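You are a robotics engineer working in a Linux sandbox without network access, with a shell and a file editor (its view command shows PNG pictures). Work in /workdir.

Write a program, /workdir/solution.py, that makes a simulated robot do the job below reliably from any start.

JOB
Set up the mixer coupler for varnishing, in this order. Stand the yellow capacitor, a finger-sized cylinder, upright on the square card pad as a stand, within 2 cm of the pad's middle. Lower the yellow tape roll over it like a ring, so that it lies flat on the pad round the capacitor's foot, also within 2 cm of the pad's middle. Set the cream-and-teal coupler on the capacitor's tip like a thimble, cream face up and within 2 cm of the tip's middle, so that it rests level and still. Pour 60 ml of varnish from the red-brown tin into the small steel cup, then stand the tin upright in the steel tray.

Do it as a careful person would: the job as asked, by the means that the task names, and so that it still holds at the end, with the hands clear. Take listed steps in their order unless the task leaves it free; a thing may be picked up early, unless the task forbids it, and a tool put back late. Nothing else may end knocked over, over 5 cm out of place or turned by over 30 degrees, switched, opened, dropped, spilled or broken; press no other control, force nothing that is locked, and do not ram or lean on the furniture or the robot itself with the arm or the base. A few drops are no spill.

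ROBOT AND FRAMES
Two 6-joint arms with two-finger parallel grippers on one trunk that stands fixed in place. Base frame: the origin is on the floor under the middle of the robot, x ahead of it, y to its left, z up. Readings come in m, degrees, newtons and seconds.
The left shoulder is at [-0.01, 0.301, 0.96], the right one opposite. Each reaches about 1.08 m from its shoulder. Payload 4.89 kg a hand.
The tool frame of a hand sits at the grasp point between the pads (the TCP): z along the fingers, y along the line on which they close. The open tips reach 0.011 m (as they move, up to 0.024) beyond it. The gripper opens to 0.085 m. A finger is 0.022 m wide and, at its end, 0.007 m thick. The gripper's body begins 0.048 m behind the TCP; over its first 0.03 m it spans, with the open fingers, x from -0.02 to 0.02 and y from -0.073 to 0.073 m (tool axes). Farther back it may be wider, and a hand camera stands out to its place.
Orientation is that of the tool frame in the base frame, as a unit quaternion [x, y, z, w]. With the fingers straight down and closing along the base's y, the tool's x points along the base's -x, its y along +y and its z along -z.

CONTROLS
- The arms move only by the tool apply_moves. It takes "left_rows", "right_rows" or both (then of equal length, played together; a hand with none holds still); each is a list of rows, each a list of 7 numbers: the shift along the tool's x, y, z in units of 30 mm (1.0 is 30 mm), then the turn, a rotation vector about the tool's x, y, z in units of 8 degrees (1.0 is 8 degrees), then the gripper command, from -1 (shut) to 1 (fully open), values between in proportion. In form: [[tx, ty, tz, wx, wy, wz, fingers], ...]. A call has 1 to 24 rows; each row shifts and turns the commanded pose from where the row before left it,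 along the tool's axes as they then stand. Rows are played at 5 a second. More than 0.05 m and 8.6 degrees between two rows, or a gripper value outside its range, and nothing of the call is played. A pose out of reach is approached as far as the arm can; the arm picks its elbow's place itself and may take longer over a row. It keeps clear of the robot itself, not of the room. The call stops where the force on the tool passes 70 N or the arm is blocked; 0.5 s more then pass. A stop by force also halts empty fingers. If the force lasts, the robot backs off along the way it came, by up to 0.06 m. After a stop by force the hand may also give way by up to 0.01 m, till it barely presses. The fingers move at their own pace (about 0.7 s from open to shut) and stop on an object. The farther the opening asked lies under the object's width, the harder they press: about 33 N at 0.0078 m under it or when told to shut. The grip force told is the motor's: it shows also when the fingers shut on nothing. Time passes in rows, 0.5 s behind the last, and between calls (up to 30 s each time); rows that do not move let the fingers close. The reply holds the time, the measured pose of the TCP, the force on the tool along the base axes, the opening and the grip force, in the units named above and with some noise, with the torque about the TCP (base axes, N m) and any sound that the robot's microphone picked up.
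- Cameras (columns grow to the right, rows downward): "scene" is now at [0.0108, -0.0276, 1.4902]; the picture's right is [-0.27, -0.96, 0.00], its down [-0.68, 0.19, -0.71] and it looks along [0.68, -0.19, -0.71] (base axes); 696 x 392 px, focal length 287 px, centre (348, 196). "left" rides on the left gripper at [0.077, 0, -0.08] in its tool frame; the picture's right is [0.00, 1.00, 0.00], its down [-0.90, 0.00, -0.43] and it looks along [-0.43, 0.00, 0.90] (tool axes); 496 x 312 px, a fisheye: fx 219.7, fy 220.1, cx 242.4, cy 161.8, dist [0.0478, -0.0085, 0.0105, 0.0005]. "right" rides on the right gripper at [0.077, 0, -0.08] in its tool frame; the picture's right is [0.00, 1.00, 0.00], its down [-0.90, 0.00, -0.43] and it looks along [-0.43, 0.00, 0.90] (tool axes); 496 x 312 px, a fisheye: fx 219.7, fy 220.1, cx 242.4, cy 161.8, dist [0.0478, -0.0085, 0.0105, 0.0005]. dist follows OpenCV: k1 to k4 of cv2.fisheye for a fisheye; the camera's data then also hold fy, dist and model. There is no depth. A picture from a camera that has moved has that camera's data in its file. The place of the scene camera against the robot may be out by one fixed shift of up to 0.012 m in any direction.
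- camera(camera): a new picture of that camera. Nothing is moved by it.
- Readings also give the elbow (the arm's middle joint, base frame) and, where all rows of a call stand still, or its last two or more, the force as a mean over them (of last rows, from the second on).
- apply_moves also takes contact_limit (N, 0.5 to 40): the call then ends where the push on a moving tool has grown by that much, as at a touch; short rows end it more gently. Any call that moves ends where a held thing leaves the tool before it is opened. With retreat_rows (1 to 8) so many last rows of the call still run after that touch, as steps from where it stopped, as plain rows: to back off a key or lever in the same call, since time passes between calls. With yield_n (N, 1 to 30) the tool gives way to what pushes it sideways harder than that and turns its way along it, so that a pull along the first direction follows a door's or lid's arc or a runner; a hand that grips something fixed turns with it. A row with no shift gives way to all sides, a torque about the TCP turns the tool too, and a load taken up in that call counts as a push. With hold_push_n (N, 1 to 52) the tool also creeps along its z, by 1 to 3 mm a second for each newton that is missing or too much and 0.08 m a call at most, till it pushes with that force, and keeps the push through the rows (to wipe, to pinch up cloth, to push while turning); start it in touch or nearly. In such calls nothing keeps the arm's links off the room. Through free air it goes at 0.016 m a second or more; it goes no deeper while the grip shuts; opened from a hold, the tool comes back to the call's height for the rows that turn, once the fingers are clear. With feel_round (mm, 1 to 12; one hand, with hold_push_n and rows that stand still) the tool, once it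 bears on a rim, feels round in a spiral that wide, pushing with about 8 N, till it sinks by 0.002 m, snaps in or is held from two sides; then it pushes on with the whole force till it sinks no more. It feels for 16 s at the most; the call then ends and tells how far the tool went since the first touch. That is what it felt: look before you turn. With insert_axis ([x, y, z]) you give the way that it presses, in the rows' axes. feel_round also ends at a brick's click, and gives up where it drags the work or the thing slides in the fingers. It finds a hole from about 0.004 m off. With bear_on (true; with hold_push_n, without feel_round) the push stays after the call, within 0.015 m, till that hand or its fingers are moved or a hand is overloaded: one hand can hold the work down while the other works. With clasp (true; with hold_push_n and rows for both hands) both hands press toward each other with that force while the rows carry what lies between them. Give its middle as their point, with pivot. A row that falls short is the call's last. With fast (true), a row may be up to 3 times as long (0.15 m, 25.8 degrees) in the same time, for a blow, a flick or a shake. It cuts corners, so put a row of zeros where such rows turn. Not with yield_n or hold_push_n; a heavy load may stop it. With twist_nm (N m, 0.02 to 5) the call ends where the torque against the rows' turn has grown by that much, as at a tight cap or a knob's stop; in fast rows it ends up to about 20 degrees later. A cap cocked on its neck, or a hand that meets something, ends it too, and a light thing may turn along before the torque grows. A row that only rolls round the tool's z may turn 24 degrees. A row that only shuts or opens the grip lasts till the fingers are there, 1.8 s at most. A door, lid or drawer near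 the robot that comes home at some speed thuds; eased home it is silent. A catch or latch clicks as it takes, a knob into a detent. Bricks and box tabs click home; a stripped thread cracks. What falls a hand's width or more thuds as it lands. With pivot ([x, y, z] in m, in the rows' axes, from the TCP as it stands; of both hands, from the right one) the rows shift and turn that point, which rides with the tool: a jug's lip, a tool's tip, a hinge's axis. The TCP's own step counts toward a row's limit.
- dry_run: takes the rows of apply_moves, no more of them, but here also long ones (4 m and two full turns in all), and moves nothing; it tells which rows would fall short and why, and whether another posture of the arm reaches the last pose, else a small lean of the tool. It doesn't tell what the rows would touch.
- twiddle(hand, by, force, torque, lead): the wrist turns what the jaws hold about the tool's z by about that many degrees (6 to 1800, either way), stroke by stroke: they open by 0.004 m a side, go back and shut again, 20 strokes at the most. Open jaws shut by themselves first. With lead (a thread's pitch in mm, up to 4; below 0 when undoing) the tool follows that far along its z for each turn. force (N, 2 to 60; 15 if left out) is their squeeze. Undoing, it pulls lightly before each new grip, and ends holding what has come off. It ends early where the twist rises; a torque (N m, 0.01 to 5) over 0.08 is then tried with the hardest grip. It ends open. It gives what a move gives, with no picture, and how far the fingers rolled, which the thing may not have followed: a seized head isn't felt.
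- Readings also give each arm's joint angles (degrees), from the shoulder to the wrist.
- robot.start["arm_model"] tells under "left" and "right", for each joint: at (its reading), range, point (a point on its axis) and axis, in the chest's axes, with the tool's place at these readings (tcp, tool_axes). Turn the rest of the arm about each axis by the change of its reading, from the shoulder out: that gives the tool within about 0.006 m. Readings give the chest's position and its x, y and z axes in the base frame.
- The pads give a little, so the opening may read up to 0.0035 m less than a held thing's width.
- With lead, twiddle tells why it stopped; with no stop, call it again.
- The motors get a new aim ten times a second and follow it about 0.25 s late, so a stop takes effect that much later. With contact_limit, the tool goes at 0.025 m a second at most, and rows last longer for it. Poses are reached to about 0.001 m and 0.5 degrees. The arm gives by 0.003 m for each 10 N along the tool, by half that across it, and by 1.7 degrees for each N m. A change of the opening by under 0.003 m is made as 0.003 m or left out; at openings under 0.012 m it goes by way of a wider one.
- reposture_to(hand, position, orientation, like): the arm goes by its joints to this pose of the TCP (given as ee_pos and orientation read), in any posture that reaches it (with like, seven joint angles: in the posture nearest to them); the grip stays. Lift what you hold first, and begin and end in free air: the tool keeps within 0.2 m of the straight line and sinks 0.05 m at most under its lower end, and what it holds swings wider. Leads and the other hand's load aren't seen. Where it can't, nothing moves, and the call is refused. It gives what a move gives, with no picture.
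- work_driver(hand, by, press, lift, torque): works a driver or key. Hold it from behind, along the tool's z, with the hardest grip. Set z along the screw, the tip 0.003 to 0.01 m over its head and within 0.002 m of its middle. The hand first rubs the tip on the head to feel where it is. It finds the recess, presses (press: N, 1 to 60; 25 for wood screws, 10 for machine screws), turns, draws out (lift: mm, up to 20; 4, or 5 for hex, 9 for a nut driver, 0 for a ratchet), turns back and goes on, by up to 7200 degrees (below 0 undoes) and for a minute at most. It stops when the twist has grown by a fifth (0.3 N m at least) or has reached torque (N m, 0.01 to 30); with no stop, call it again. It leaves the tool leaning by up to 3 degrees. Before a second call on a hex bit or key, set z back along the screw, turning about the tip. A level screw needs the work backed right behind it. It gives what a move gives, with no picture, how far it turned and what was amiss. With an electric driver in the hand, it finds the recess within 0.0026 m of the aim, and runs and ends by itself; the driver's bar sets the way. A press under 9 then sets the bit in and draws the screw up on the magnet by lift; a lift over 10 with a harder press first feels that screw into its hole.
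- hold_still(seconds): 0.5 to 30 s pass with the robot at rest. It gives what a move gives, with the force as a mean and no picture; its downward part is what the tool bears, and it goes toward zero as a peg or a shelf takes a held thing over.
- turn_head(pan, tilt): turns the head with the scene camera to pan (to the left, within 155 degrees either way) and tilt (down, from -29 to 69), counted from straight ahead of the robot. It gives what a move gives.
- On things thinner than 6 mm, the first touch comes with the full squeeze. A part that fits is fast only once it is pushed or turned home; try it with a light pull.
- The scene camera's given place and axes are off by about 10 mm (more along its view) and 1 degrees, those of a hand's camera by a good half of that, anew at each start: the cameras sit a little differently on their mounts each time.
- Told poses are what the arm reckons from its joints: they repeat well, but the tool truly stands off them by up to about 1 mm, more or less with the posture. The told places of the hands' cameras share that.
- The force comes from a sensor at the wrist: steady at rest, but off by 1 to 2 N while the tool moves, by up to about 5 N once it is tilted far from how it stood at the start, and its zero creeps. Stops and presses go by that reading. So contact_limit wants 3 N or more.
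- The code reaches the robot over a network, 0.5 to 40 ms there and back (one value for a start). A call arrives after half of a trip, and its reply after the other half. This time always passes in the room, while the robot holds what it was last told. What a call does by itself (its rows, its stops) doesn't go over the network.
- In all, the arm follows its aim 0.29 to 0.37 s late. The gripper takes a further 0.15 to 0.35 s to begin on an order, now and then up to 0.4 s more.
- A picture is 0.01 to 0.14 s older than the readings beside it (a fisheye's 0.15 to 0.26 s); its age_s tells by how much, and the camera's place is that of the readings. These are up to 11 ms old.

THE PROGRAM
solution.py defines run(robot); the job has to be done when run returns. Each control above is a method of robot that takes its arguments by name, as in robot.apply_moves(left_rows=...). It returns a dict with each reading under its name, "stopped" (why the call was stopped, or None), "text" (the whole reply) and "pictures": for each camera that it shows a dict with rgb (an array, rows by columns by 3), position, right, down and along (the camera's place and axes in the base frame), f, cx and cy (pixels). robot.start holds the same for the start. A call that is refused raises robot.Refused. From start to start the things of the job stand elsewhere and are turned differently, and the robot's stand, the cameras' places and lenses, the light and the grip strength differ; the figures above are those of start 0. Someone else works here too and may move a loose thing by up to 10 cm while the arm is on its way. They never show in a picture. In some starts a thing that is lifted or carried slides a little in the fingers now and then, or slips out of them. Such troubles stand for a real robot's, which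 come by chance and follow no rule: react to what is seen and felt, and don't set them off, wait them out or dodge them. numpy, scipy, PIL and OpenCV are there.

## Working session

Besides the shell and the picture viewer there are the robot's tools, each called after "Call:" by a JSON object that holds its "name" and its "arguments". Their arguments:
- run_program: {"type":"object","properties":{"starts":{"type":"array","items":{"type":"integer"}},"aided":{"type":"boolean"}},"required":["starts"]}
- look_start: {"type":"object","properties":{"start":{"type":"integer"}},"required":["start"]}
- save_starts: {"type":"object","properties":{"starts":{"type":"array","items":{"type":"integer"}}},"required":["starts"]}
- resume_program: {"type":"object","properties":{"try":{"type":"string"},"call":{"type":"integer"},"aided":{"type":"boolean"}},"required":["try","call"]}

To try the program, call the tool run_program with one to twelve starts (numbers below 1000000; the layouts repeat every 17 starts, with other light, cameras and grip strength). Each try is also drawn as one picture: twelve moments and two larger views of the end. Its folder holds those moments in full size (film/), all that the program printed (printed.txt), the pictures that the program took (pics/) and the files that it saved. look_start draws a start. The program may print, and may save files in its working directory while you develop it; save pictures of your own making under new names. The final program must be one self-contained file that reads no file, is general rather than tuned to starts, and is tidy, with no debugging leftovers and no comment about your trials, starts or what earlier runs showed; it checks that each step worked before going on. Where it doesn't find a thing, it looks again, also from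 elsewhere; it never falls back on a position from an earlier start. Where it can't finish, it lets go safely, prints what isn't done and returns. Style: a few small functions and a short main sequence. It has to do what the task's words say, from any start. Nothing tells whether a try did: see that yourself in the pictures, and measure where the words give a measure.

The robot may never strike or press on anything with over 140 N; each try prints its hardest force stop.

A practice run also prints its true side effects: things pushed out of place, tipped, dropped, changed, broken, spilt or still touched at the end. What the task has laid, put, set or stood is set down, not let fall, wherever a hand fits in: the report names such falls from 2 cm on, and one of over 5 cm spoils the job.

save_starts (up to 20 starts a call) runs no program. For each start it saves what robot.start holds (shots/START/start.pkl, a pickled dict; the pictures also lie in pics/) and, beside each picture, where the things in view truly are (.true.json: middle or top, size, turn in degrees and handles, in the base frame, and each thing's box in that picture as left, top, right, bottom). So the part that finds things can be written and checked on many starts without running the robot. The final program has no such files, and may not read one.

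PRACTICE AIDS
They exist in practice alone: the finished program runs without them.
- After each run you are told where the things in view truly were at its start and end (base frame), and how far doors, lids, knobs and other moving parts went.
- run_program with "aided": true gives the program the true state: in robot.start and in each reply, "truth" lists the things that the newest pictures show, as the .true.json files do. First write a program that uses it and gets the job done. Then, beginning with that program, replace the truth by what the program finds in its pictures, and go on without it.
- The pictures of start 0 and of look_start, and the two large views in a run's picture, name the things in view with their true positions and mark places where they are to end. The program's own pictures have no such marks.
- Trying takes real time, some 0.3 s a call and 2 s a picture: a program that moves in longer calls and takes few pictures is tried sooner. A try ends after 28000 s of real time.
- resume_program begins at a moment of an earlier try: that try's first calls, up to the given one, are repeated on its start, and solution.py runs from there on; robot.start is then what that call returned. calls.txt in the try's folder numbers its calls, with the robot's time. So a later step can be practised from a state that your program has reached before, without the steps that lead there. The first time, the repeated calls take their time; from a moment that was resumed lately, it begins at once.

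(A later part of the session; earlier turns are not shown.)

Call:
{"name": "run_program", "arguments": {"starts": [100,101,102,103,104,105,106,107,108,109,110,111]}}

```text
start 100: the program ran to its end; ended at 388 s after 239 calls; force stops 0; side effects: none; picture: runs/027_start100/film.png
truly, at the start (base frame, m): 2.25 microfarad fan capacitor middle [0.599, -0.262, 0.786], turned -99.0 degrees; corrugated card pad middle [0.621, -0.082, 0.761], turned -70.0 degrees; insulating tape roll middle [0.572, -0.406, 0.769], turned -159.0 degrees; mixer coupler middle [0.694, -0.233, 0.773], turned -91.0 degrees; varnish tin middle [0.614, 0.411, 0.792], turned -86.0 degrees; steel oil cup middle [0.721, 0.167, 0.783], turned 9.0 degrees; steel parts tray middle [0.798, 0.564, 0.777], turned -7.0 degrees; spare black lead middle [0.885, 0.207, 0.762]; screw packet middle [0.925, 0.25, 0.768], turned -65.0 degrees; charging cable middle [0.906, 0.056, 0.789]; mobile phone middle [1.0, 0.088, 0.814], turned -107.0 degrees
truly, at the end (base frame, m): 2.25 microfarad fan capacitor middle [0.622, -0.081, 0.789], turned -99.0 degrees; corrugated card pad middle [0.621, -0.082, 0.761], turned -70.0 degrees; insulating tape roll middle [0.623, -0.08, 0.772], turned -159.0 degrees; mixer coupler middle [0.622, -0.081, 0.828], turned -48.0 degrees; varnish tin middle [0.799, 0.565, 0.796], turned -106.0 degrees; steel oil cup middle [0.721, 0.167, 0.783], turned 9.0 degrees; steel parts tray middle [0.798, 0.564, 0.777], turned -7.0 degrees
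truly, parts that move: stator shaft slides from 0 (shut) to 10 (open) mm: 0 at the start, 0 to 0 on the way, 0 at the end; blue motor shaft turns from 0 (shut) to 360 (open) degrees: -0 at the start, -0 to -0 on the way, -0 at the end; sound bar power key slides from 0 (shut) to 2 (open) mm: -0 at the start, -0 to -0 on the way, -0 at the end
Done.

start 101: the program ran to its end; ended at 389 s after 248 calls; force stops 0; side effects: none; picture: runs/027_start101/film.png
truly, at the start (base frame, m): 2.25 microfarad fan capacitor middle [0.874, -0.311, 0.786], turned 2.0 degrees; corrugated card pad middle [0.705, -0.206, 0.761], turned -178.0 degrees; insulating tape roll middle [0.876, -0.525, 0.769], turned -63.0 degrees; mixer coupler middle [0.754, -0.349, 0.773], turned 111.0 degrees; varnish tin middle [0.679, 0.075, 0.792], turned 92.0 degrees; steel oil cup middle [0.846, 0.052, 0.783], turned 57.0 degrees; steel parts tray middle [0.824, 0.343, 0.777], turned -29.0 degrees
truly, at the end (base frame, m): 2.25 microfarad fan capacitor middle [0.703, -0.206, 0.789], turned 81.0 degrees; corrugated card pad middle [0.705, -0.206, 0.761], turned -178.0 degrees; insulating tape roll middle [0.704, -0.205, 0.772], turned -33.0 degrees; mixer coupler middle [0.703, -0.206, 0.828], turned 122.0 degrees; varnish tin middle [0.827, 0.342, 0.796], turned 98.0 degrees; steel oil cup middle [0.846, 0.052, 0.783], turned 57.0 degrees; steel parts tray middle [0.824, 0.343, 0.777], turned -29.0 degrees
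truly, parts that move: stator shaft slides from 0 (shut) to 10 (open) mm: 0 at the start, 0 to 0 on the way, 0 at the end; blue motor shaft turns from 0 (shut) to 360 (open) degrees: -0 at the start, -0 to -0 on the way, -0 at the end; sound bar power key slides from 0 (shut) to 2 (open) mm: -0 at the start, -0 to -0 on the way, -0 at the end
Done.

start 102: the program ran to its end; ended at 349 s after 232 calls; force stops 0; side effects: none; picture: runs/027_start102/film.png
truly, at the start (base frame, m): 2.25 microfarad fan capacitor middle [0.61, -0.41, 0.786], turned 39.0 degrees; corrugated card pad middle [0.776, -0.351, 0.761], turned 131.0 degrees; insulating tape roll middle [0.746, -0.56, 0.769], turned -71.0 degrees; mixer coupler middle [0.863, -0.516, 0.773], turned 132.0 degrees; varnish tin middle [0.781, -0.103, 0.792], turned -75.0 degrees; steel oil cup middle [0.63, -0.288, 0.783], turned 37.0 degrees; steel parts tray middle [0.746, 0.281, 0.777], turned -67.0 degrees
truly, at the end (base frame, m): 2.25 microfarad fan capacitor middle [0.776, -0.35, 0.789], turned -1.0 degrees; corrugated card pad middle [0.776, -0.351, 0.761], turned 131.0 degrees; insulating tape roll middle [0.775, -0.35, 0.772], turned -32.0 degrees; mixer coupler middle [0.775, -0.349, 0.828], turned -178.0 degrees; varnish tin middle [0.746, 0.285, 0.796], turned -100.0 degrees; steel oil cup middle [0.63, -0.288, 0.783], turned 37.0 degrees; steel parts tray middle [0.746, 0.281, 0.777], turned -67.0 degrees
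truly, parts that move: stator shaft slides from 0 (shut) to 10 (open) mm: 0 at the start, 0 to 0 on the way, 0 at the end; blue motor shaft turns from 0 (shut) to 360 (open) degrees: -0 at the start, -0 to -0 on the way, -0 at the end; sound bar power key slides from 0 (shut) to 2 (open) mm: -0 at the start, -0 to -0 on the way, -0 at the end
Done.

start 103: the program ran to its end; ended at 458 s after 287 calls; force stops 0; side effects: none; picture: runs/027_start103/film.png
truly, at the start (base frame, m): 2.25 microfarad fan capacitor middle [0.666, -0.109, 0.786], turned 156.0 degrees; corrugated card pad middle [0.781, 0.142, 0.761], turned -168.0 degrees; insulating tape roll middle [0.744, -0.299, 0.769], turned 97.0 degrees; mixer coupler middle [0.745, -0.045, 0.773], turned 6.0 degrees; varnish tin middle [0.731, 0.275, 0.792], turned -3.0 degrees; steel oil cup middle [0.92, 0.176, 0.783], turned 178.0 degrees; steel parts tray middle [0.804, 0.495, 0.777], turned -2.0 degrees
truly, at the end (base frame, m): 2.25 microfarad fan capacitor middle [0.779, 0.142, 0.789], turned 146.0 degrees; corrugated card pad middle [0.781, 0.142, 0.761], turned -168.0 degrees; insulating tape roll middle [0.78, 0.143, 0.772], turned 64.0 degrees; mixer coupler middle [0.778, 0.144, 0.828], turned -24.0 degrees; varnish tin middle [0.807, 0.501, 0.796], turned 34.0 degrees; steel oil cup middle [0.92, 0.176, 0.783], turned 178.0 degrees; steel parts tray middle [0.804, 0.495, 0.777], turned -2.0 degrees
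truly, parts that move: stator shaft slides from 0 (shut) to 10 (open) mm: 0 at the start, 0 to 0 on the way, 0 at the end; sound bar power key slides from 0 (shut) to 2 (open) mm: -0 at the start, -0 to -0 on the way, -0 at the end
Trouble: the right arm was stopped: stopped in row 13 (right hand): the held thing left the tool; the commanded pose is now the measured one
Done.

start 104: the program ran to its end; ended at 421 s after 266 calls; force stops 0; side effects: none; picture: runs/027_start104/film.png
truly, at the start (base frame, m): 2.25 microfarad fan capacitor middle [0.934, -0.253, 0.786], turned 109.0 degrees; corrugated card pad middle [0.728, 0.008, 0.761], turned 37.0 degrees; insulating tape roll middle [0.811, -0.246, 0.769], turned -1.0 degrees; mixer coupler middle [0.713, -0.168, 0.773], turned -82.0 degrees; varnish tin middle [0.98, 0.371, 0.792], turned 86.0 degrees; steel oil cup middle [0.732, 0.146, 0.783], turned 145.0 degrees; steel parts tray middle [0.797, 0.339, 0.777], turned 179.0 degrees
truly, at the end (base frame, m): 2.25 microfarad fan capacitor middle [0.727, 0.009, 0.789], turned 169.0 degrees; corrugated card pad middle [0.728, 0.008, 0.761], turned 37.0 degrees; insulating tape roll middle [0.727, 0.01, 0.772], turned 0.0 degrees; mixer coupler middle [0.728, 0.01, 0.828], turned -113.0 degrees; varnish tin middle [0.795, 0.344, 0.796], turned 162.0 degrees; steel oil cup middle [0.732, 0.146, 0.783], turned 145.0 degrees; steel parts tray middle [0.797, 0.339, 0.777], turned 179.0 degrees
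truly, parts that move: stator shaft slides from 0 (shut) to 10 (open) mm: 0 at the start, 0 to 0 on the way, 0 at the end; blue motor shaft turns from 0 (shut) to 360 (open) degrees: -0 at the start, -0 to -0 on the way, -0 at the end; sound bar power key slides from 0 (shut) to 2 (open) mm: -0 at the start, -0 to -0 on the way, -0 at the end
Done.

start 105: the program ran to its end; ended at 387 s after 237 calls; force stops 0; side effects: none; picture: runs/027_start105/film.png
truly, at the start (base frame, m): 2.25 microfarad fan capacitor middle [0.742, -0.223, 0.786], turned 22.0 degrees; corrugated card pad middle [0.759, 0.047, 0.761], turned 7.0 degrees; insulating tape roll middle [0.761, -0.306, 0.769], turned -8.0 degrees; mixer coupler middle [0.867, 0.064, 0.773], turned 46.0 degrees; varnish tin middle [0.714, 0.303, 0.792], turned 90.0 degrees; steel oil cup middle [0.834, 0.377, 0.783], turned -21.0 degrees; steel parts tray middle [0.863, 0.603, 0.777], turned 137.0 degrees
truly, at the end (base frame, m): 2.25 microfarad fan capacitor middle [0.76, 0.048, 0.789], turned 22.0 degrees; corrugated card pad middle [0.759, 0.047, 0.761], turned 7.0 degrees; insulating tape roll middle [0.76, 0.049, 0.772], turned -8.0 degrees; mixer coupler middle [0.76, 0.049, 0.828], turned 123.0 degrees; varnish tin middle [0.863, 0.603, 0.796], turned 96.0 degrees; steel oil cup middle [0.834, 0.377, 0.783], turned -21.0 degrees; steel parts tray middle [0.863, 0.603, 0.777], turned 137.0 degrees
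truly, parts that move: stator shaft slides from 0 (shut) to 10 (open) mm: 0 at the start, 0 to 0 on the way, 0 at the end; blue motor shaft turns from 0 (shut) to 360 (open) degrees: -0 at the start, -0 to -0 on the way, -0 at the end; sound bar power key slides from 0 (shut) to 2 (open) mm: -0 at the start, -0 to -0 on the way, -0 at the end
Done.

start 106: the program ran to its end; ended at 413 s after 262 calls; force stops 0; side effects: none; picture: runs/027_start106/film.png
truly, at the start (base frame, m): 2.25 microfarad fan capacitor middle [0.859, -0.259, 0.786], turned 9.0 degrees; corrugated card pad middle [0.637, -0.016, 0.761], turned 5.0 degrees; insulating tape roll middle [0.736, -0.074, 0.769], turned -127.0 degrees; mixer coupler middle [0.683, -0.309, 0.773], turned 149.0 degrees; varnish tin middle [0.86, 0.311, 0.792], turned -171.0 degrees; steel oil cup middle [0.799, 0.177, 0.783], turned -43.0 degrees; steel parts tray middle [0.676, 0.627, 0.777], turned -88.0 degrees; test probe middle [0.868, -0.116, 0.763], turned 0.0 degrees; test probe middle [0.888, -0.123, 0.763], turned 0.0 degrees
truly, at the end (base frame, m): 2.25 microfarad fan capacitor middle [0.637, -0.015, 0.789], turned 39.0 degrees; corrugated card pad middle [0.637, -0.016, 0.761], turned 5.0 degrees; insulating tape roll middle [0.636, -0.016, 0.772], turned -88.0 degrees; mixer coupler middle [0.637, -0.015, 0.828], turned 132.0 degrees; varnish tin middle [0.677, 0.624, 0.796], turned -96.0 degrees; steel oil cup middle [0.799, 0.177, 0.783], turned -43.0 degrees; steel parts tray middle [0.676, 0.627, 0.777], turned -88.0 degrees
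truly, parts that move: stator shaft slides from 0 (shut) to 10 (open) mm: 0 at the start, 0 to 0 on the way, 0 at the end; blue motor shaft turns from 0 (shut) to 360 (open) degrees: -0 at the start, -0 to -0 on the way, -0 at the end; sound bar power key slides from 0 (shut) to 2 (open) mm: -0 at the start, -0 to -0 on the way, -0 at the end
Done.

start 107: the program ran to its end; ended at 398 s after 258 calls; force stops 0; side effects: none; picture: runs/027_start107/film.png
truly, at the start (base frame, m): 2.25 microfarad fan capacitor middle [0.746, -0.519, 0.786], turned -68.0 degrees; corrugated card pad middle [0.683, -0.109, 0.761], turned -62.0 degrees; insulating tape roll middle [0.724, -0.457, 0.769], turned 0.0 degrees; mixer coupler middle [0.662, -0.267, 0.773], turned -96.0 degrees; varnish tin middle [0.758, 0.074, 0.792], turned 29.0 degrees; steel oil cup middle [0.641, 0.134, 0.783], turned -157.0 degrees; steel parts tray middle [0.687, 0.37, 0.777], turned 159.0 degrees
truly, at the end (base frame, m): 2.25 microfarad fan capacitor middle [0.685, -0.108, 0.789], turned -48.0 degrees; corrugated card pad middle [0.683, -0.109, 0.761], turned -62.0 degrees; insulating tape roll middle [0.684, -0.107, 0.772], turned 10.0 degrees; mixer coupler middle [0.684, -0.108, 0.828], turned -111.0 degrees; varnish tin middle [0.687, 0.372, 0.796], turned 8.0 degrees; steel oil cup middle [0.641, 0.134, 0.783], turned -157.0 degrees; steel parts tray middle [0.687, 0.37, 0.777], turned 159.0 degrees
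truly, parts that move: stator shaft slides from 0 (shut) to 10 (open) mm: 0 at the start, 0 to 0 on the way, 0 at the end; blue motor shaft turns from 0 (shut) to 360 (open) degrees: -0 at the start, -0 to -0 on the way, -0 at the end
Trouble: the tin has slid in the jaws
Done.

start 108: the program ran to its end; ended at 385 s after 244 calls; force stops 0; side effects: none; picture: runs/027_start108/film.png
truly, at the start (base frame, m): 2.25 microfarad fan capacitor middle [0.695, -0.307, 0.786], turned -131.0 degrees; corrugated card pad middle [0.665, 0.02, 0.761], turned -86.0 degrees; insulating tape roll middle [0.651, -0.215, 0.769], turned 7.0 degrees; mixer coupler middle [0.716, -0.142, 0.773], turned -171.0 degrees; varnish tin middle [0.59, 0.228, 0.792], turned 171.0 degrees; steel oil cup middle [0.689, 0.237, 0.783], turned 86.0 degrees; steel parts tray middle [0.738, 0.472, 0.777], turned 155.0 degrees; test probe middle [0.818, -0.166, 0.763], turned 0.0 degrees; test probe middle [0.838, -0.173, 0.763], turned 0.0 degrees
truly, at the end (base frame, m): 2.25 microfarad fan capacitor middle [0.666, 0.02, 0.789], turned -131.0 degrees; corrugated card pad middle [0.665, 0.02, 0.761], turned -86.0 degrees; insulating tape roll middle [0.666, 0.02, 0.772], turned 7.0 degrees; mixer coupler middle [0.666, 0.02, 0.828], turned -148.0 degrees; varnish tin middle [0.74, 0.474, 0.796], turned 161.0 degrees; steel oil cup middle [0.689, 0.237, 0.783], turned 86.0 degrees; steel parts tray middle [0.738, 0.472, 0.777], turned 155.0 degrees
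truly, parts that move: stator shaft slides from 0 (shut) to 10 (open) mm: 0 at the start, 0 to 0 on the way, 0 at the end; blue motor shaft turns from 0 (shut) to 360 (open) degrees: -0 at the start, -0 to -0 on the way, -0 at the end
Done.

start 109: the program ran to its end; ended at 850 s after 548 calls; force stops 0; side effects: none; picture: runs/027_start109/film.png
truly, at the start (base frame, m): 2.25 microfarad fan capacitor middle [0.832, -0.348, 0.786], turned -113.0 degrees; corrugated card pad middle [0.736, -0.212, 0.761], turned 60.0 degrees; insulating tape roll middle [0.867, -0.489, 0.769], turned 137.0 degrees; mixer coupler middle [0.661, -0.393, 0.773], turned -16.0 degrees; varnish tin middle [0.638, -0.072, 0.792], turned -39.0 degrees; steel oil cup middle [0.792, -0.057, 0.783], turned 106.0 degrees; steel parts tray middle [0.751, 0.283, 0.777], turned -169.0 degrees
truly, at the end (base frame, m): 2.25 microfarad fan capacitor middle [0.736, -0.21, 0.789], turned -63.0 degrees; corrugated card pad middle [0.736, -0.212, 0.761], turned 60.0 degrees; insulating tape roll middle [0.736, -0.21, 0.772], turned 160.0 degrees; mixer coupler middle [0.736, -0.207, 0.828], turned -33.0 degrees; varnish tin middle [0.752, 0.29, 0.796], turned -28.0 degrees; steel oil cup middle [0.792, -0.057, 0.783], turned 106.0 degrees; steel parts tray middle [0.751, 0.283, 0.777], turned -169.0 degrees
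truly, parts that move: stator shaft slides from 0 (shut) to 10 (open) mm: 0 at the start, 0 to 0 on the way, 0 at the end; blue motor shaft turns from 0 (shut) to 360 (open) degrees: -0 at the start, -0 to -0 on the way, -0 at the end; sound bar power key slides from 0 (shut) to 2 (open) mm: -0 at the start, -0 to -0 on the way, -0 at the end
Trouble: the tin has slid in the jaws
Trouble: the tin is not where it was
Trouble: not found: tin
Trouble: not found: tin
Trouble: not found: tin
Trouble: not found: tin
Not done: tin

start 110: the program ran to its end; ended at 424 s after 255 calls; force stops 0; side effects: none; picture: runs/027_start110/film.png
truly, at the start (base frame, m): 2.25 microfarad fan capacitor middle [0.815, -0.492, 0.786], turned -124.0 degrees; corrugated card pad middle [0.748, -0.09, 0.761], turned 171.0 degrees; insulating tape roll middle [0.741, -0.551, 0.769], turned 165.0 degrees; mixer coupler middle [0.635, -0.012, 0.773], turned 125.0 degrees; varnish tin middle [0.745, 0.281, 0.792], turned -65.0 degrees; steel oil cup middle [0.74, 0.066, 0.783], turned -159.0 degrees; steel parts tray middle [0.805, 0.497, 0.777], turned 125.0 degrees; charging cable plug middle [0.969, 0.162, 0.814], turned -107.0 degrees; charging cable middle [0.956, 0.106, 0.789]; test probe middle [0.868, -0.116, 0.763], turned 0.0 degrees
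truly, at the end (base frame, m): 2.25 microfarad fan capacitor middle [0.746, -0.088, 0.789], turned -104.0 degrees; corrugated card pad middle [0.748, -0.09, 0.761], turned 171.0 degrees; insulating tape roll middle [0.747, -0.086, 0.772], turned 164.0 degrees; mixer coupler middle [0.746, -0.088, 0.828], turned -17.0 degrees; varnish tin middle [0.807, 0.499, 0.796], turned -31.0 degrees; steel oil cup middle [0.74, 0.066, 0.783], turned -159.0 degrees; steel parts tray middle [0.805, 0.497, 0.777], turned 125.0 degrees
truly, parts that move: stator shaft slides from 0 (shut) to 10 (open) mm: 0 at the start, 0 to 0 on the way, 0 at the end; blue motor shaft turns from 0 (shut) to 360 (open) degrees: -0 at the start, -0 to -0 on the way, -0 at the end; sound bar power key slides from 0 (shut) to 2 (open) mm: -0 at the start, -0 to -0 on the way, -0 at the end
Done.

start 111: the program ran to its end; ended at 357 s after 228 calls; force stops 0; side effects: none; picture: runs/027_start111/film.png
truly, at the start (base frame, m): 2.25 microfarad fan capacitor middle [0.83, -0.567, 0.786], turned -99.0 degrees; corrugated card pad middle [0.764, -0.267, 0.761], turned 82.0 degrees; insulating tape roll middle [0.676, -0.547, 0.769], turned -78.0 degrees; mixer coupler middle [0.603, -0.533, 0.773], turned 5.0 degrees; varnish tin middle [0.699, 0.091, 0.792], turned -171.0 degrees; steel oil cup middle [0.575, 0.082, 0.783], turned 173.0 degrees; steel parts tray middle [0.682, 0.338, 0.777], turned -121.0 degrees; 128 mm rewound stator middle [0.994, -0.435, 0.891], turned -90.0 degrees; rotor shell middle [0.994, -0.435, 0.88], turned -90.0 degrees; blue pipe stand middle [0.988, -0.435, 0.807], turned -90.0 degrees; marker cap middle [0.941, -0.348, 0.766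], turned -135.0 degrees
truly, at the end (base frame, m): 2.25 microfarad fan capacitor middle [0.765, -0.265, 0.789], turned -68.0 degrees; corrugated card pad middle [0.764, -0.267, 0.761], turned 82.0 degrees; insulating tape roll middle [0.765, -0.265, 0.772], turned -118.0 degrees; mixer coupler middle [0.765, -0.264, 0.828], turned -1.0 degrees; varnish tin middle [0.682, 0.34, 0.796], turned 166.0 degrees; steel oil cup middle [0.575, 0.082, 0.783], turned 173.0 degrees; steel parts tray middle [0.682, 0.338, 0.777], turned -121.0 degrees
truly, parts that move: stator shaft slides from 0 (shut) to 10 (open) mm: 0 at the start, 0 to 0 on the way, 0 at the end; blue motor shaft turns from 0 (shut) to 360 (open) degrees: -0 at the start, -0 to -0 on the way, -0 at the end; sound bar power key slides from 0 (shut) to 2 (open) mm: -0 at the start, -0 to -0 on the way, -0 at the end
Done.
```

```bash
cd /workdir && ls runs | tail -15 && ls runs/027_start109 && cat runs/027_start109/printed.txt && ls runs/027_start109/pics | tail -40 && tail -60 runs/027_start109/calls.txt | cut -c1-200
```

```text
026_start63
026_start64
026_start65
027_start100
027_start101
027_start102
027_start103
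027_start104
027_start105
027_start106
027_start107
027_start108
027_start109
027_start110
027_start111
calls.txt
film
film.png
pics
printed.txt
solution.py
Trouble: the tin has slid in the jaws
Trouble: the tin is not where it was
Trouble: not found: tin
Trouble: not found: tin
Trouble: not found: tin
Trouble: not found: tin
Not done: tin
556_left.json
556_left.png
559_left.json
559_left.png
561_left.json
561_left.png
563_left.json
563_left.png
565_left.json
565_left.png
568_right.json
568_right.png
570_right.json
570_right.png
572_right.json
572_right.png
574_right.json
574_right.png
576_right.json
576_right.png
579_left.json
579_left.png
581_left.json
581_left.png
583_left.json
583_left.png
585_left.json
585_left.png
587_left.json
587_left.png
591_right.json
591_right.png
593_right.json
593_right.png
595_right.json
595_right.png
597_right.json
597_right.png
599_right.json
599_right.png
489 764.4 s apply_moves
490 764.5 s camera
491 766.5 s apply_moves
492 766.5 s camera
493 768.4 s apply_moves
494 773.0 s apply_moves
495 773.0 s camera
496 775.1 s apply_moves
497 775.1 s camera
498 777.1 s apply_moves
499 777.1 s camera
500 779.2 s apply_moves
501 779.2 s camera
502 781.3 s apply_moves
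503 781.3 s camera
504 784.4 s apply_moves
505 789.2 s apply_moves
506 789.2 s camera
507 791.3 s apply_moves
508 791.3 s camera
509 793.3 s apply_moves
510 793.3 s camera
511 795.4 s apply_moves
512 795.4 s camera
513 797.5 s apply_moves
514 797.5 s camera
515 799.3 s apply_moves
516 804.2 s apply_moves
517 804.2 s camera
518 806.2 s apply_moves
519 806.3 s camera
520 808.3 s apply_moves
521 808.3 s camera
522 810.4 s apply_moves
523 810.4 s camera
524 812.5 s apply_moves
525 812.5 s camera
526 816.6 s apply_moves
527 821.3 s apply_moves
528 821.3 s camera
529 823.3 s apply_moves
530 823.4 s camera
531 825.4 s apply_moves
532 825.4 s camera
533 827.5 s apply_moves
534 827.5 s camera
535 829.5 s apply_moves
536 829.6 s camera
537 831.4 s apply_moves
538 836.1 s apply_moves
539 836.1 s camera
540 838.1 s apply_moves
541 838.1 s camera
542 840.2 s apply_moves
543 840.2 s camera
544 842.3 s apply_moves
545 842.3 s camera
546 844.4 s apply_moves
547 844.4 s camera
548 849.6 s apply_moves
```

```bash
cd /workdir && sed -n 1,420p solution.py
```

```text
"""Stack capacitor, tape roll and coupler on the card pad, pour 60 ml of varnish, put the tin in the tray.

Poses are 4 x 4 matrices in the base frame, lengths are in metres and angles in degrees. A thing's own
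frame has its origin in the middle of its foot and z along its axis.
"""
from dataclasses import dataclass
from itertools import product

import cv2
import numpy as np
from scipy.optimize import least_squares
from scipy.spatial.transform import Rotation

TABLE = 0.76
CARRY = TABLE + 0.15  # the tool's height on its way from one place to the next
OPEN = 0.085
DOSE = 60
UP = np.array([0.0, 0.0, 1.0])


class Trouble(Exception):
    """A step did not work out."""


# ---------------------------------------------------------------- geometry

def shift(x=0.0, y=0.0, z=0.0):
    pose = np.eye(4)
    pose[:3, 3] = x, y, z
    return pose


def turn(x=0.0, y=0.0, z=0.0):
    """The pose turned by a rotation vector."""
    pose = np.eye(4)
    pose[:3, :3] = Rotation.from_rotvec([x, y, z], degrees=True).as_matrix()
    return pose


def nudged(pose, numbers):
    """A pose shifted and turned in its own frame."""
    return pose @ shift(*numbers[:3]) @ turn(*numbers[3:6])


def rotvec(pose):
    return Rotation.from_matrix(pose[:3, :3]).as_rotvec(degrees=True)


def apply(pose, points):
    return np.asarray(points) @ pose[:3, :3].T + pose[:3, 3]


def bearing(vector):
    return np.degrees(np.arctan2(vector[1], vector[0]))


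def tilt_of(pose):
    return np.degrees(np.arccos(np.clip(pose[2, 2], -1, 1)))


def ring(radius, height, count=48):
    angles = (np.arange(count) + 0.5) * 2 * np.pi / count
    return np.column_stack([radius * np.cos(angles), radius * np.sin(angles), np.full(count, height)])


def drum(radius, low, high, count=48):
    return np.vstack([ring(radius, low, count), ring(radius, high, count)])


def oblong(length, width, height):
    return np.array([[1, 1, 0], [-1, 1, 0], [-1, -1, 0], [1, -1, 0]]) * [length / 2, width / 2, 0] + height * UP


def leaning(lean):
    """The tool pointing down and, by lean, toward +x, with its camera on the upper side."""
    return turn(y=-lean) @ turn(x=180)


inv, norm = np.linalg.inv, np.linalg.norm


# ---------------------------------------------------------------- the things

@dataclass
class Kind:
    """What a thing looks like and how it is held."""
    half: tuple         # radius, or half length and half width
    height: float
    turns: range        # turns about its axis from which to try its outline
    zones: list         # (share of its height, from and to counted outward from its edge, colour, least share)
    edges: list         # (corners of a convex part, the tone that is high inside it)
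    hold: tuple = None  # the grip point's height on the thing and its z in the tool frame
    sides: range = range(0, 360, 10)  # from which it can be gripped

    def outside(self, points):
        """How far points in the thing's frame lie outside its edge, seen from above."""
        if len(self.half) == 1:
            return norm(points[..., :2], axis=-1) - self.half[0]
        return (abs(points[..., :2]) - self.half).max(-1)

    def parts(self, pose):
        return [(apply(pose, corners), tone) for corners, tone in self.edges]

    def balls(self, pose):
        """Balls (x, y, z, radius) that cover it."""
        middles = apply(pose, drum(max(self.half) - 0.009, 0.009, self.height - 0.009, 8))
        return np.column_stack([middles, np.full(len(middles), 0.012)])


KINDS = {
    "coupler": Kind((0.024,), 0.026, range(0, 45, 15),
                    [(1, -1, -0.019, "dim", 0.7), (1, -0.012, -0.002, "cream", 1), (1, 0.005, 0.013, "dim", 1)],
                    [(drum(0.0268, 0.023, 0.026, 8), "light"), (ring(0.0086, 0.026), "dark")],
                    (0.023, 0.009), range(0, 360, 45)),
    "pad": Kind((0.041, 0.04), 0.003, range(0, 360, 15),
                [(1, -0.012, -0.003, "card", 1), (1, 0.004, 0.012, "wood", 1)],
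                [(np.array([[-40, 41, 3], [42, 39.5, 3], [43, -33.5, 3], [-46.5, -38, 3]]) / 1000, "light")]),
    "tray": Kind((0.08, 0.11), 0.035, range(-5, 6, 10), [(1, -1, -0.005, "steel", 1), (1, 0.008, 0.025, "warm", 0.7)],
                 [(oblong(0.16, 0.22, 0.035), "grey shade")]),
    "tape": Kind((0.026,), 0.018, range(1),
                 [(1, -1, -0.012, "plain", 1), (1, -0.007, -0.001, "sunny", 0.8), (0.5, -0.007, 0, "yellow", 0.4),
                  (1, 0.004, 0.012, "dim", 1)],
                 [(drum(0.0261, 0, 0.018), "yellow lemon"), (ring(0.0173, 0.018), "dark")], (0.0125, 0.015)),
    "capacitor": Kind((0.0133,), 0.052, range(1),
                      [(1, -1, -0.003, "sunny", 1), (0.5, -1, -0.003, "yellow", 1), (0, -1, -0.003, "yellow", 0.9),
                       (0, 0.003, 0.012, "plain", 0.8)], [(drum(0.0133, 0, 0.0515), "yellow lemon")], (0.036, 0.008)),
    "tin": Kind((0.0415,), 0.065, range(1),
                [(1, -1, -0.005, "amber", 0.25), (1, -0.012, -0.002, "steel", 0.35), (1, -0.012, -0.002, "lining", 1),
                 (1, 0.004, 0.012, "warm", 1)], [(drum(0.0427, 0.06, 0.065), "grey glint shade")], (0.043, 0.0)),
    "cup": Kind((0.031,), 0.045, range(1),
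                [(1, -1, -0.003, "lining", 1), (1, -0.009, -0.002, "cool", 0.8), (1, 0.005, 0.014, "warm", 0.9),
                 (0, 0.008, 0.02, "wood", 0.6)],
                [(ring(0.031, 0.045), "grey glint shade")]),
}
THINGS = list(KINDS)

# Things that have fallen over. The x of one that lies on its side points to its top.
ASLANT = apply(shift(-0.014, 0, 0.02) @ turn(y=81), np.vstack([drum(0.0268, 0.022, 0.026, 8), ring(0.0205, 0)]))
FALLEN = {
    "flipped coupler": Kind((0.021,), 0.026, range(1), [(1, -1, -0.004, "teal", 1), (1, 0.012, 0.02, "warm", 0.7)],
                            [(drum(0.0205, 0.004, 0.026), "grey")], (0.019, 0.012)),
    "lying coupler": Kind((0.014, 0.023), 0.048, range(0, 360, 30),
                          [(0.5, -1, -0.002, "cool", 0.9), (0.5, -1, 0, "teal", 0.25), (0.5, 0.01, 0.02, "warm", 0.6)],
                          [(ASLANT, "grey"), (ASLANT[:16], "light")], (0.022, 0.009), range(-15, 16, 15)),
    "lying capacitor": Kind((0.026, 0.0133), 0.0266, range(-5, 6, 10),
                            [(0.5, -1, -0.003, "yellow", 1), (0.5, 0.006, 0.016, "bare", 1)],
                            [(apply(shift(-0.026, 0, 0.0133) @ turn(y=90), drum(0.0133, 0, 0.052)), "yellow lemon")],
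                            (0.017, 0.012), range(-15, 16, 15)),
}
KINDS.update(FALLEN)
BORE, FLOOR = 0.0405, 0.0025  # the tin's inner radius and the height of its floor
SECTION = 5620  # the millilitres that it takes per metre of depth


# ---------------------------------------------------------------- seeing

def ramp(values, low, high):
    return np.clip((values - low) / (high - low), 0, 1)


def top_of(values):
    return np.unravel_index(values.argmax(), values.shape)


def sample(image, pixels):
    pixels = pixels.astype(np.float32)
    return cv2.remap(image, pixels[..., 0], pixels[..., 1], cv2.INTER_LINEAR)


def tones(logs):
    """Measures along which edges are sought, from the logarithms of red, green and blue."""
    r, g, b = np.moveaxis(logs, -1, 0)
    light = (np.exp(g) + np.exp(b)) / 2
    return {"light": light, "dark": -light, "glint": np.log(light) / 2, "shade": -np.log(light) / 2,
            "yellow": np.exp(g) - 0.7 * np.exp(b), "lemon": 1.5 * (1.15 * g - r - 0.15 * b), "grey": 1.5 * (g - r),
            "wet": g - b, "damp": np.minimum(g - b, 0.5)}


def colours(logs):
    """How far (up to 1) each colour applies. The ochre mat at the back of the bench counts as wood."""
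    r, g, b = np.moveaxis(logs, -1, 0)
    warm, amber = ramp(r - g, -0.2, -0.12), ramp(g - b, 0.15, 0.28) * ramp(r - g, 0.1, 0)
    yellow = amber * ramp(1.15 * g - r - 0.15 * b, 0.12, 0.17)
    pale = ramp(g, 0.3, 0.55) * (1 - amber)
    return {"yellow": yellow, "plain": 1 - yellow, "bare": 1 - 4 * yellow, "sunny": yellow + pale, "amber": amber,
            "dim": 1 - ramp(g, 0.3, 0.55) * (1 - amber + yellow), "teal": ramp(r - g, -0.45, -0.55),
            "warm": warm, "cool": 1 - warm, "wood": warm * (1 - pale - yellow) * ramp(g, -0.4, -0.2),
            "steel": (1 - warm) * ramp(g - b, 0.05, -0.03), "lining": np.maximum(1 - warm, amber),
            "cream": pale * ramp(r - g, -0.17, -0.23), "card": pale * ramp(r - g, -0.07, -0.15) * ramp(g - b, -0.06, 0)}


class View:
    """A hand camera's picture, its colours measured against the wood of the bench."""

    def __init__(self, picture, mount):
        self.picture, self.mount, self.calibrated = picture, mount, not np.array_equal(mount, np.eye(4))
        self.told = shift(*picture["position"])
        self.told[:3, :3] = np.column_stack([picture["right"], picture["down"], picture["along"]])
        logs = np.log(cv2.GaussianBlur(picture["rgb"].astype(np.float32), (0, 0), 0.6) + 6)
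        r, g, b = logs.transpose(2, 0, 1)
        wood = (abs(r - g - 0.34) < 0.16) & (abs(g - b - 0.21) < 0.19) & (g > 3.7)
        self.logs = logs - np.median(logs[wood if wood.any() else g > 0], axis=0)
        rows, columns = np.indices(g.shape)
        self.clear = np.float32((np.hypot(columns - picture["cx"], rows - picture["cy"]) < 240) & (rows < len(g) - 10))

    @property
    def camera(self):
        return self.told @ self.mount

    def pixels(self, points):
        """Where points of the base frame lie in the picture."""
        x, y, z = np.moveaxis(apply(inv(self.camera), points), -1, 0)
        off = np.hypot(x, y) + 1e-9
        angle = np.arctan2(off, z)
        bend = angle * np.polyval([*self.picture["dist"][::-1], 1], angle ** 2) / off
        return np.stack([self.picture["cx"] + self.picture["f"] * x * bend,
                         self.picture["cy"] + self.picture["fy"] * y * bend], -1)

    def shows(self, points):
        """The share of the points that nothing of the hand hides."""
        return float(sample(self.clear, self.pixels(points)[None]).mean())

    def share(self, colour, points):
        return float(colours(sample(self.logs, self.pixels(points)[None]))[colour].mean())

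    def outline(self, corners, count=64):
        """Evenly spaced points round a convex body as the camera sees it, each as a blend of its corners."""
        seen = apply(inv(self.camera), corners)
        order = cv2.convexHull(np.float32(seen[:, :2] / np.maximum(seen[:, 2:], 1e-3)), returnPoints=False).ravel()
        order = np.append(order, order[0])
        rays = seen[order] / norm(seen[order], axis=1)[:, None]
        way = np.append(0, np.cumsum(norm(np.diff(rays, axis=0), axis=1)))
        stops = (np.arange(count) + 0.5) / count * way[-1]
        return np.column_stack([np.interp(stops, way, order == corner) for corner in range(len(corners))])

    def hide(self, corners):
        cv2.fillPoly(self.clear, [np.int32(self.pixels(self.outline(corners) @ corners).round())], 0)

    def edges(self, corners, names, reach):
        """Look across a body's outline for its edge: (blends of corners, normals, pixels found, contrasts)."""
        blends = self.outline(corners)
        pixels = self.pixels(blends @ corners)
        scale = self.picture["f"] / norm(corners.mean(0) - self.camera[:3, 3])
        reach = max(2.0, max(reach, 0.0012) * scale)
        along = np.roll(pixels, -1, 0) - np.roll(pixels, 1, 0)
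        normals = along[:, ::-1] * [1, -1] / (norm(along, axis=1)[:, None] + 1e-9)
        steps = np.arange(-reach - 2, reach + 2.1, 0.25)
        lines = tones(sample(self.logs, pixels[:, None] + steps[:, None] * normals[:, None]))
        profiles = np.array([cv2.GaussianBlur(lines[name], (7, 3), 0) for name in names.split()])
        drops, steps = (profiles[..., :-12] - profiles[..., 12:]).max(0), steps[7:-7]
        before, drop, after = drops[:, :-2], drops[:, 1:-1], drops[:, 2:]
        peaks = np.maximum(drop, 0) * (drop >= before) * (drop > after)
        best = np.arange(len(pixels)), (peaks * np.exp(-0.5 * (steps / reach) ** 2)).argmax(1)
        fine = np.clip((after - before)[best] / (2 * (2 * drop - before - after)[best] + 1e-9), -1, 1)
        found = pixels + (steps[best[1]] + 0.25 * fine)[:, None] * normals
        shown = sample(self.clear, pixels[None])[0] > 0.5
        return blends[shown], normals[shown] / max(1.0, 0.0008 * scale), found[shown], peaks[best][shown]

    def likeness(self, kind, grid, yaws):
        """For each turn and each place of a grid: how much it looks like the kind, and how well it is seen (0..1)."""
        def mean(image, zone):
            return cv2.filter2D(image, -1, np.float32(zone / zone.sum()), borderType=cv2.BORDER_CONSTANT)

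        cell = norm(grid[1, 0] - grid[0, 0])
        cells = int((norm(kind.half) + 0.025) / cell)
        near = np.dstack([*(np.indices((2 * cells + 1,) * 2) - cells) * cell, np.zeros((2 * cells + 1,) * 2)])
        outsides = [kind.outside(apply(turn(z=-yaw), near)) for yaw in yaws]
        layers = {share: self.pixels(grid + share * kind.height * UP) for share in {zone[0] for zone in kind.zones}}
        likes, masks = 1, colours(self.logs)
        for share, low, high, colour, least in kind.zones:
            clear, coloured = [sample(image, layers[share]) for image in (self.clear, self.clear * masks[colour])]
            zones = [(low <= outside) & (outside <= high) for outside in outsides]
            shares = np.array([mean(coloured, zone) / np.maximum(mean(clear, zone), 0.3) for zone in zones])
            likes = likes * ramp(shares, 0.3 * least, least)
        steepness = ((self.camera[2, 3] - grid[..., 2]) / norm(self.camera[:3, 3] - grid, axis=-1)) ** 4
        return likes, steepness * ramp(mean(sample(self.clear, layers[max(layers)]), outsides[0] < 0.01), 0.4, 0.9)


def fit(views, bodies, slack, reaches=(0.006, 0.003, 0, 0)):
    """Fit outlines to the edges in the views. bodies(numbers) lists (corners, tone); slack is each number's scale.

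    Returns the numbers and the share of the outlines along which an edge was found.
    """
    def misses(scaled):
        parts = bodies(scaled * slack)
        return np.concatenate([((view.pixels(blends @ parts[part][0]) - found) * normals).sum(1)
                               for view, part, blends, normals, found, _ in marks])

    scaled, slack = np.zeros(len(slack)), np.array(slack)
    for reach in reaches:
        parts = bodies(scaled * slack)
        marks = [(view, part, *view.edges(*parts[part], reach)) for view in views for part in range(len(parts))]
        trust = ramp(np.concatenate([mark[-1] for mark in marks]), 0.03, 0.15)
        if len(trust) < 24 * len(views):
            return scaled * slack, 0.0
        scaled = least_squares(lambda trial: np.append(misses(trial) * trust, trial), scaled,
                               loss="cauchy", f_scale=0.5 + 250 * reach, xtol=1e-3, ftol=1e-4).x
    return scaled * slack, float(np.mean(trust * (abs(misses(scaled)) < 1)))


def refine(view, name, starts, slack, reaches):
    """The pose, near one of the starts, at which the thing's outline fits best, and how well (0..1)."""
    fits = [(start, *fit([view], lambda numbers: KINDS[name].parts(nudged(start, numbers)), slack, reaches))
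            for start in starts]
    start, numbers, share = max(fits, key=lambda result: result[2])
    return nudged(start, numbers), share


def settle(view, name, starts):
    """Refine the place of a thing that stands at a known height, though the camera may show it too near or too far."""
    kind = KINDS[name]
    slack = (0.01, 0.01, 0.001 if view.calibrated else 0.008, 0, 0, 20 * (len(kind.turns) > 1))
    pose, share = refine(view, name, starts, slack, (0.006, 0.003, 0, 0))
    ray = apply(pose, kind.height * UP) - view.camera[:3, 3]
    return shift(*ray * (starts[0] - pose)[2, 3] / ray[2]) @ pose, share


def locate(views, name, middle, reach, taken=()):
    """Search round a middle for the thing, by its colours and then its outline: (pose, sureness 0..1).

    It is not sought where other things stand; taken lists these as (kind, pose).
    """
    kind = KINDS[name]
    cell, rim = max(0.002, kind.half[0] / 14), norm(kind.half) + 0.025
    xs, ys = [np.arange(-far - rim, far + rim, cell) for far in reach]
    grid = np.stack(np.meshgrid(xs, ys, [0], indexing="ij"), -1)[:, :, 0] + middle
    yaws = range(0, 180, 15) if len(kind.half) > 1 else [0]
    scores, (likes, weights) = 0, np.zeros((2, len(views), len(xs), len(ys)), np.float32)
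    for index, view in enumerate(views):
        like, weights[index] = view.likeness(kind, grid, yaws)
        scores, likes[index] = scores + like * weights[index], like.max(0)
    score = np.sqrt(scores.max(0) / (weights.sum(0) + 0.1 * weights.max() + 1e-3))
    score *= (abs(xs[:, None]) <= reach[0]) * (abs(ys) <= reach[1])
    for other, pose in taken:
        score *= other.outside(apply(inv(pose), grid)) > 0
    best = shift(*middle), 0.0
    for _ in range(10):
        peak = top_of(score)
        away = norm(grid - grid[peak], axis=-1)
        if score[peak] > max(best[1], 0.3):
            fits, yaw = [], yaws[scores.argmax(0)[peak]]
            for index in np.argsort(-weights[:, peak[0], peak[1]])[:2]:
                start = shift(*grid[top_of((likes[index] + 0.01) * ramp(away, 0.03, 0))])
                fits.append(settle(views[index], name, [start @ turn(z=yaw + more) for more in kind.turns]))
            pose = max(fits, key=lambda result: result[1])[0]
            best = max(best, (pose, score[peak] * np.mean([share for _, share in fits])), key=lambda result: result[1])
        score *= away > kind.half[0] + 0.01
    return best


def true_mount(name, views, poses):
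    """How the camera really sits, from views of one thing and where each one saw it: (mount, pose, share)."""
    def seated(numbers):
        for view in views:
            view.mount = nudged(np.eye(4), numbers)
        return nudged(poses[0], [*numbers[6:9], 0, 0, numbers[9]])

    def misses(scaled):
        middle = apply(seated(scaled * slack), top)
        return np.append([view.pixels(middle) for view in views] - seen, 0.3 * scaled)

    kind = KINDS[name]
    top, spin = kind.height * UP, 20 * (len(kind.turns) > 1)
    seen = np.array([view.pixels(apply(pose, top)) for view, pose in zip(views, poses)])
    slack = np.array([0.007] * 3 + [1] * 3 + [0.02, 0.02, 0, 0])
    rough = least_squares(misses, np.zeros(10), loss="soft_l1").x * slack
    fine, share = fit(views, lambda numbers: kind.parts(seated(rough + numbers)),
                      [0.005] * 3 + [1] * 3 + [0.01, 0.01, 0.002, spin], (0.003, 0, 0))
    pose = seated(rough + fine)
    pose[2, 3] = poses[0][2, 3]
    return views[0].mount, pose, share


def by_print(views, poses):
    """The lying capacitor's pose, turned so that x points to its top: the bold print is on that half."""
    def ink(view, pose, side):
        band = np.vstack([ring(0.0133, side * along) for along in (0.003, 0.006, 0.009)])
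        points = apply(pose @ shift(z=0.0133) @ turn(y=90), band)
        away = norm(points - view.camera[:3, 3], axis=1)
        return view.share("dim", points[away < np.percentile(away, 30)])

    lead = sum(np.clip(ink(view, pose, 1) - ink(view, pose, -1), -0.05, 0.05) * pose[:3, 0]
               for view, pose in zip(views, poses))
    return poses[-1] @ turn(z=180 * (lead @ poses[-1][:3, 0] < 0))


# ---------------------------------------------------------------- the varnish
# A level is the height of the varnish's surface over the middle of the tin's floor.

def volume(tin, level):
    """Millilitres below a level in a tilted tin."""
    across = np.linspace(-BORE, BORE, 200)
    depths = (level + across * norm(tin[2, :2])) / tin[2, 2]
    return SECTION * np.average(np.maximum(depths, 0), weights=np.sqrt(BORE ** 2 - across ** 2))


def brim(tin):
    """The level at which the varnish runs over the lip."""
    return (KINDS["tin"].height - FLOOR) * tin[2, 2] - BORE * norm(tin[2, :2])


def pool(tin, level):
    """Corners of the varnish's surface in a tilted tin."""
    corners, uphill = ring(BORE, 0), tin[2, :2]
    depths = (level - corners[:, :2] @ uphill) / tin[2, 2]
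    corners[:, :2] += np.outer(np.minimum(depths, 0), uphill) * tin[2, 2] / (uphill @ uphill + 1e-9)
    corners[:, 2] = np.clip(FLOOR + depths, FLOOR, KINDS["tin"].height)
    return apply(tin, corners)


def dry_floor(tin, level):
    """Corners of the part of a tilted tin's floor that lies above the varnish."""
    corners, uphill = ring(BORE - 0.0018, FLOOR), tin[2, :2]
    corners[:, :2] += np.outer(np.maximum(level - corners[:, :2] @ uphill, 0), uphill) / (uphill @ uphill)
    return apply(tin, corners)


def gauge(view, tin):
    """Look into the tin, which may have tipped in the jaws: its pose, the varnish's level, and the fit's share."""
    def tipped(numbers):
```

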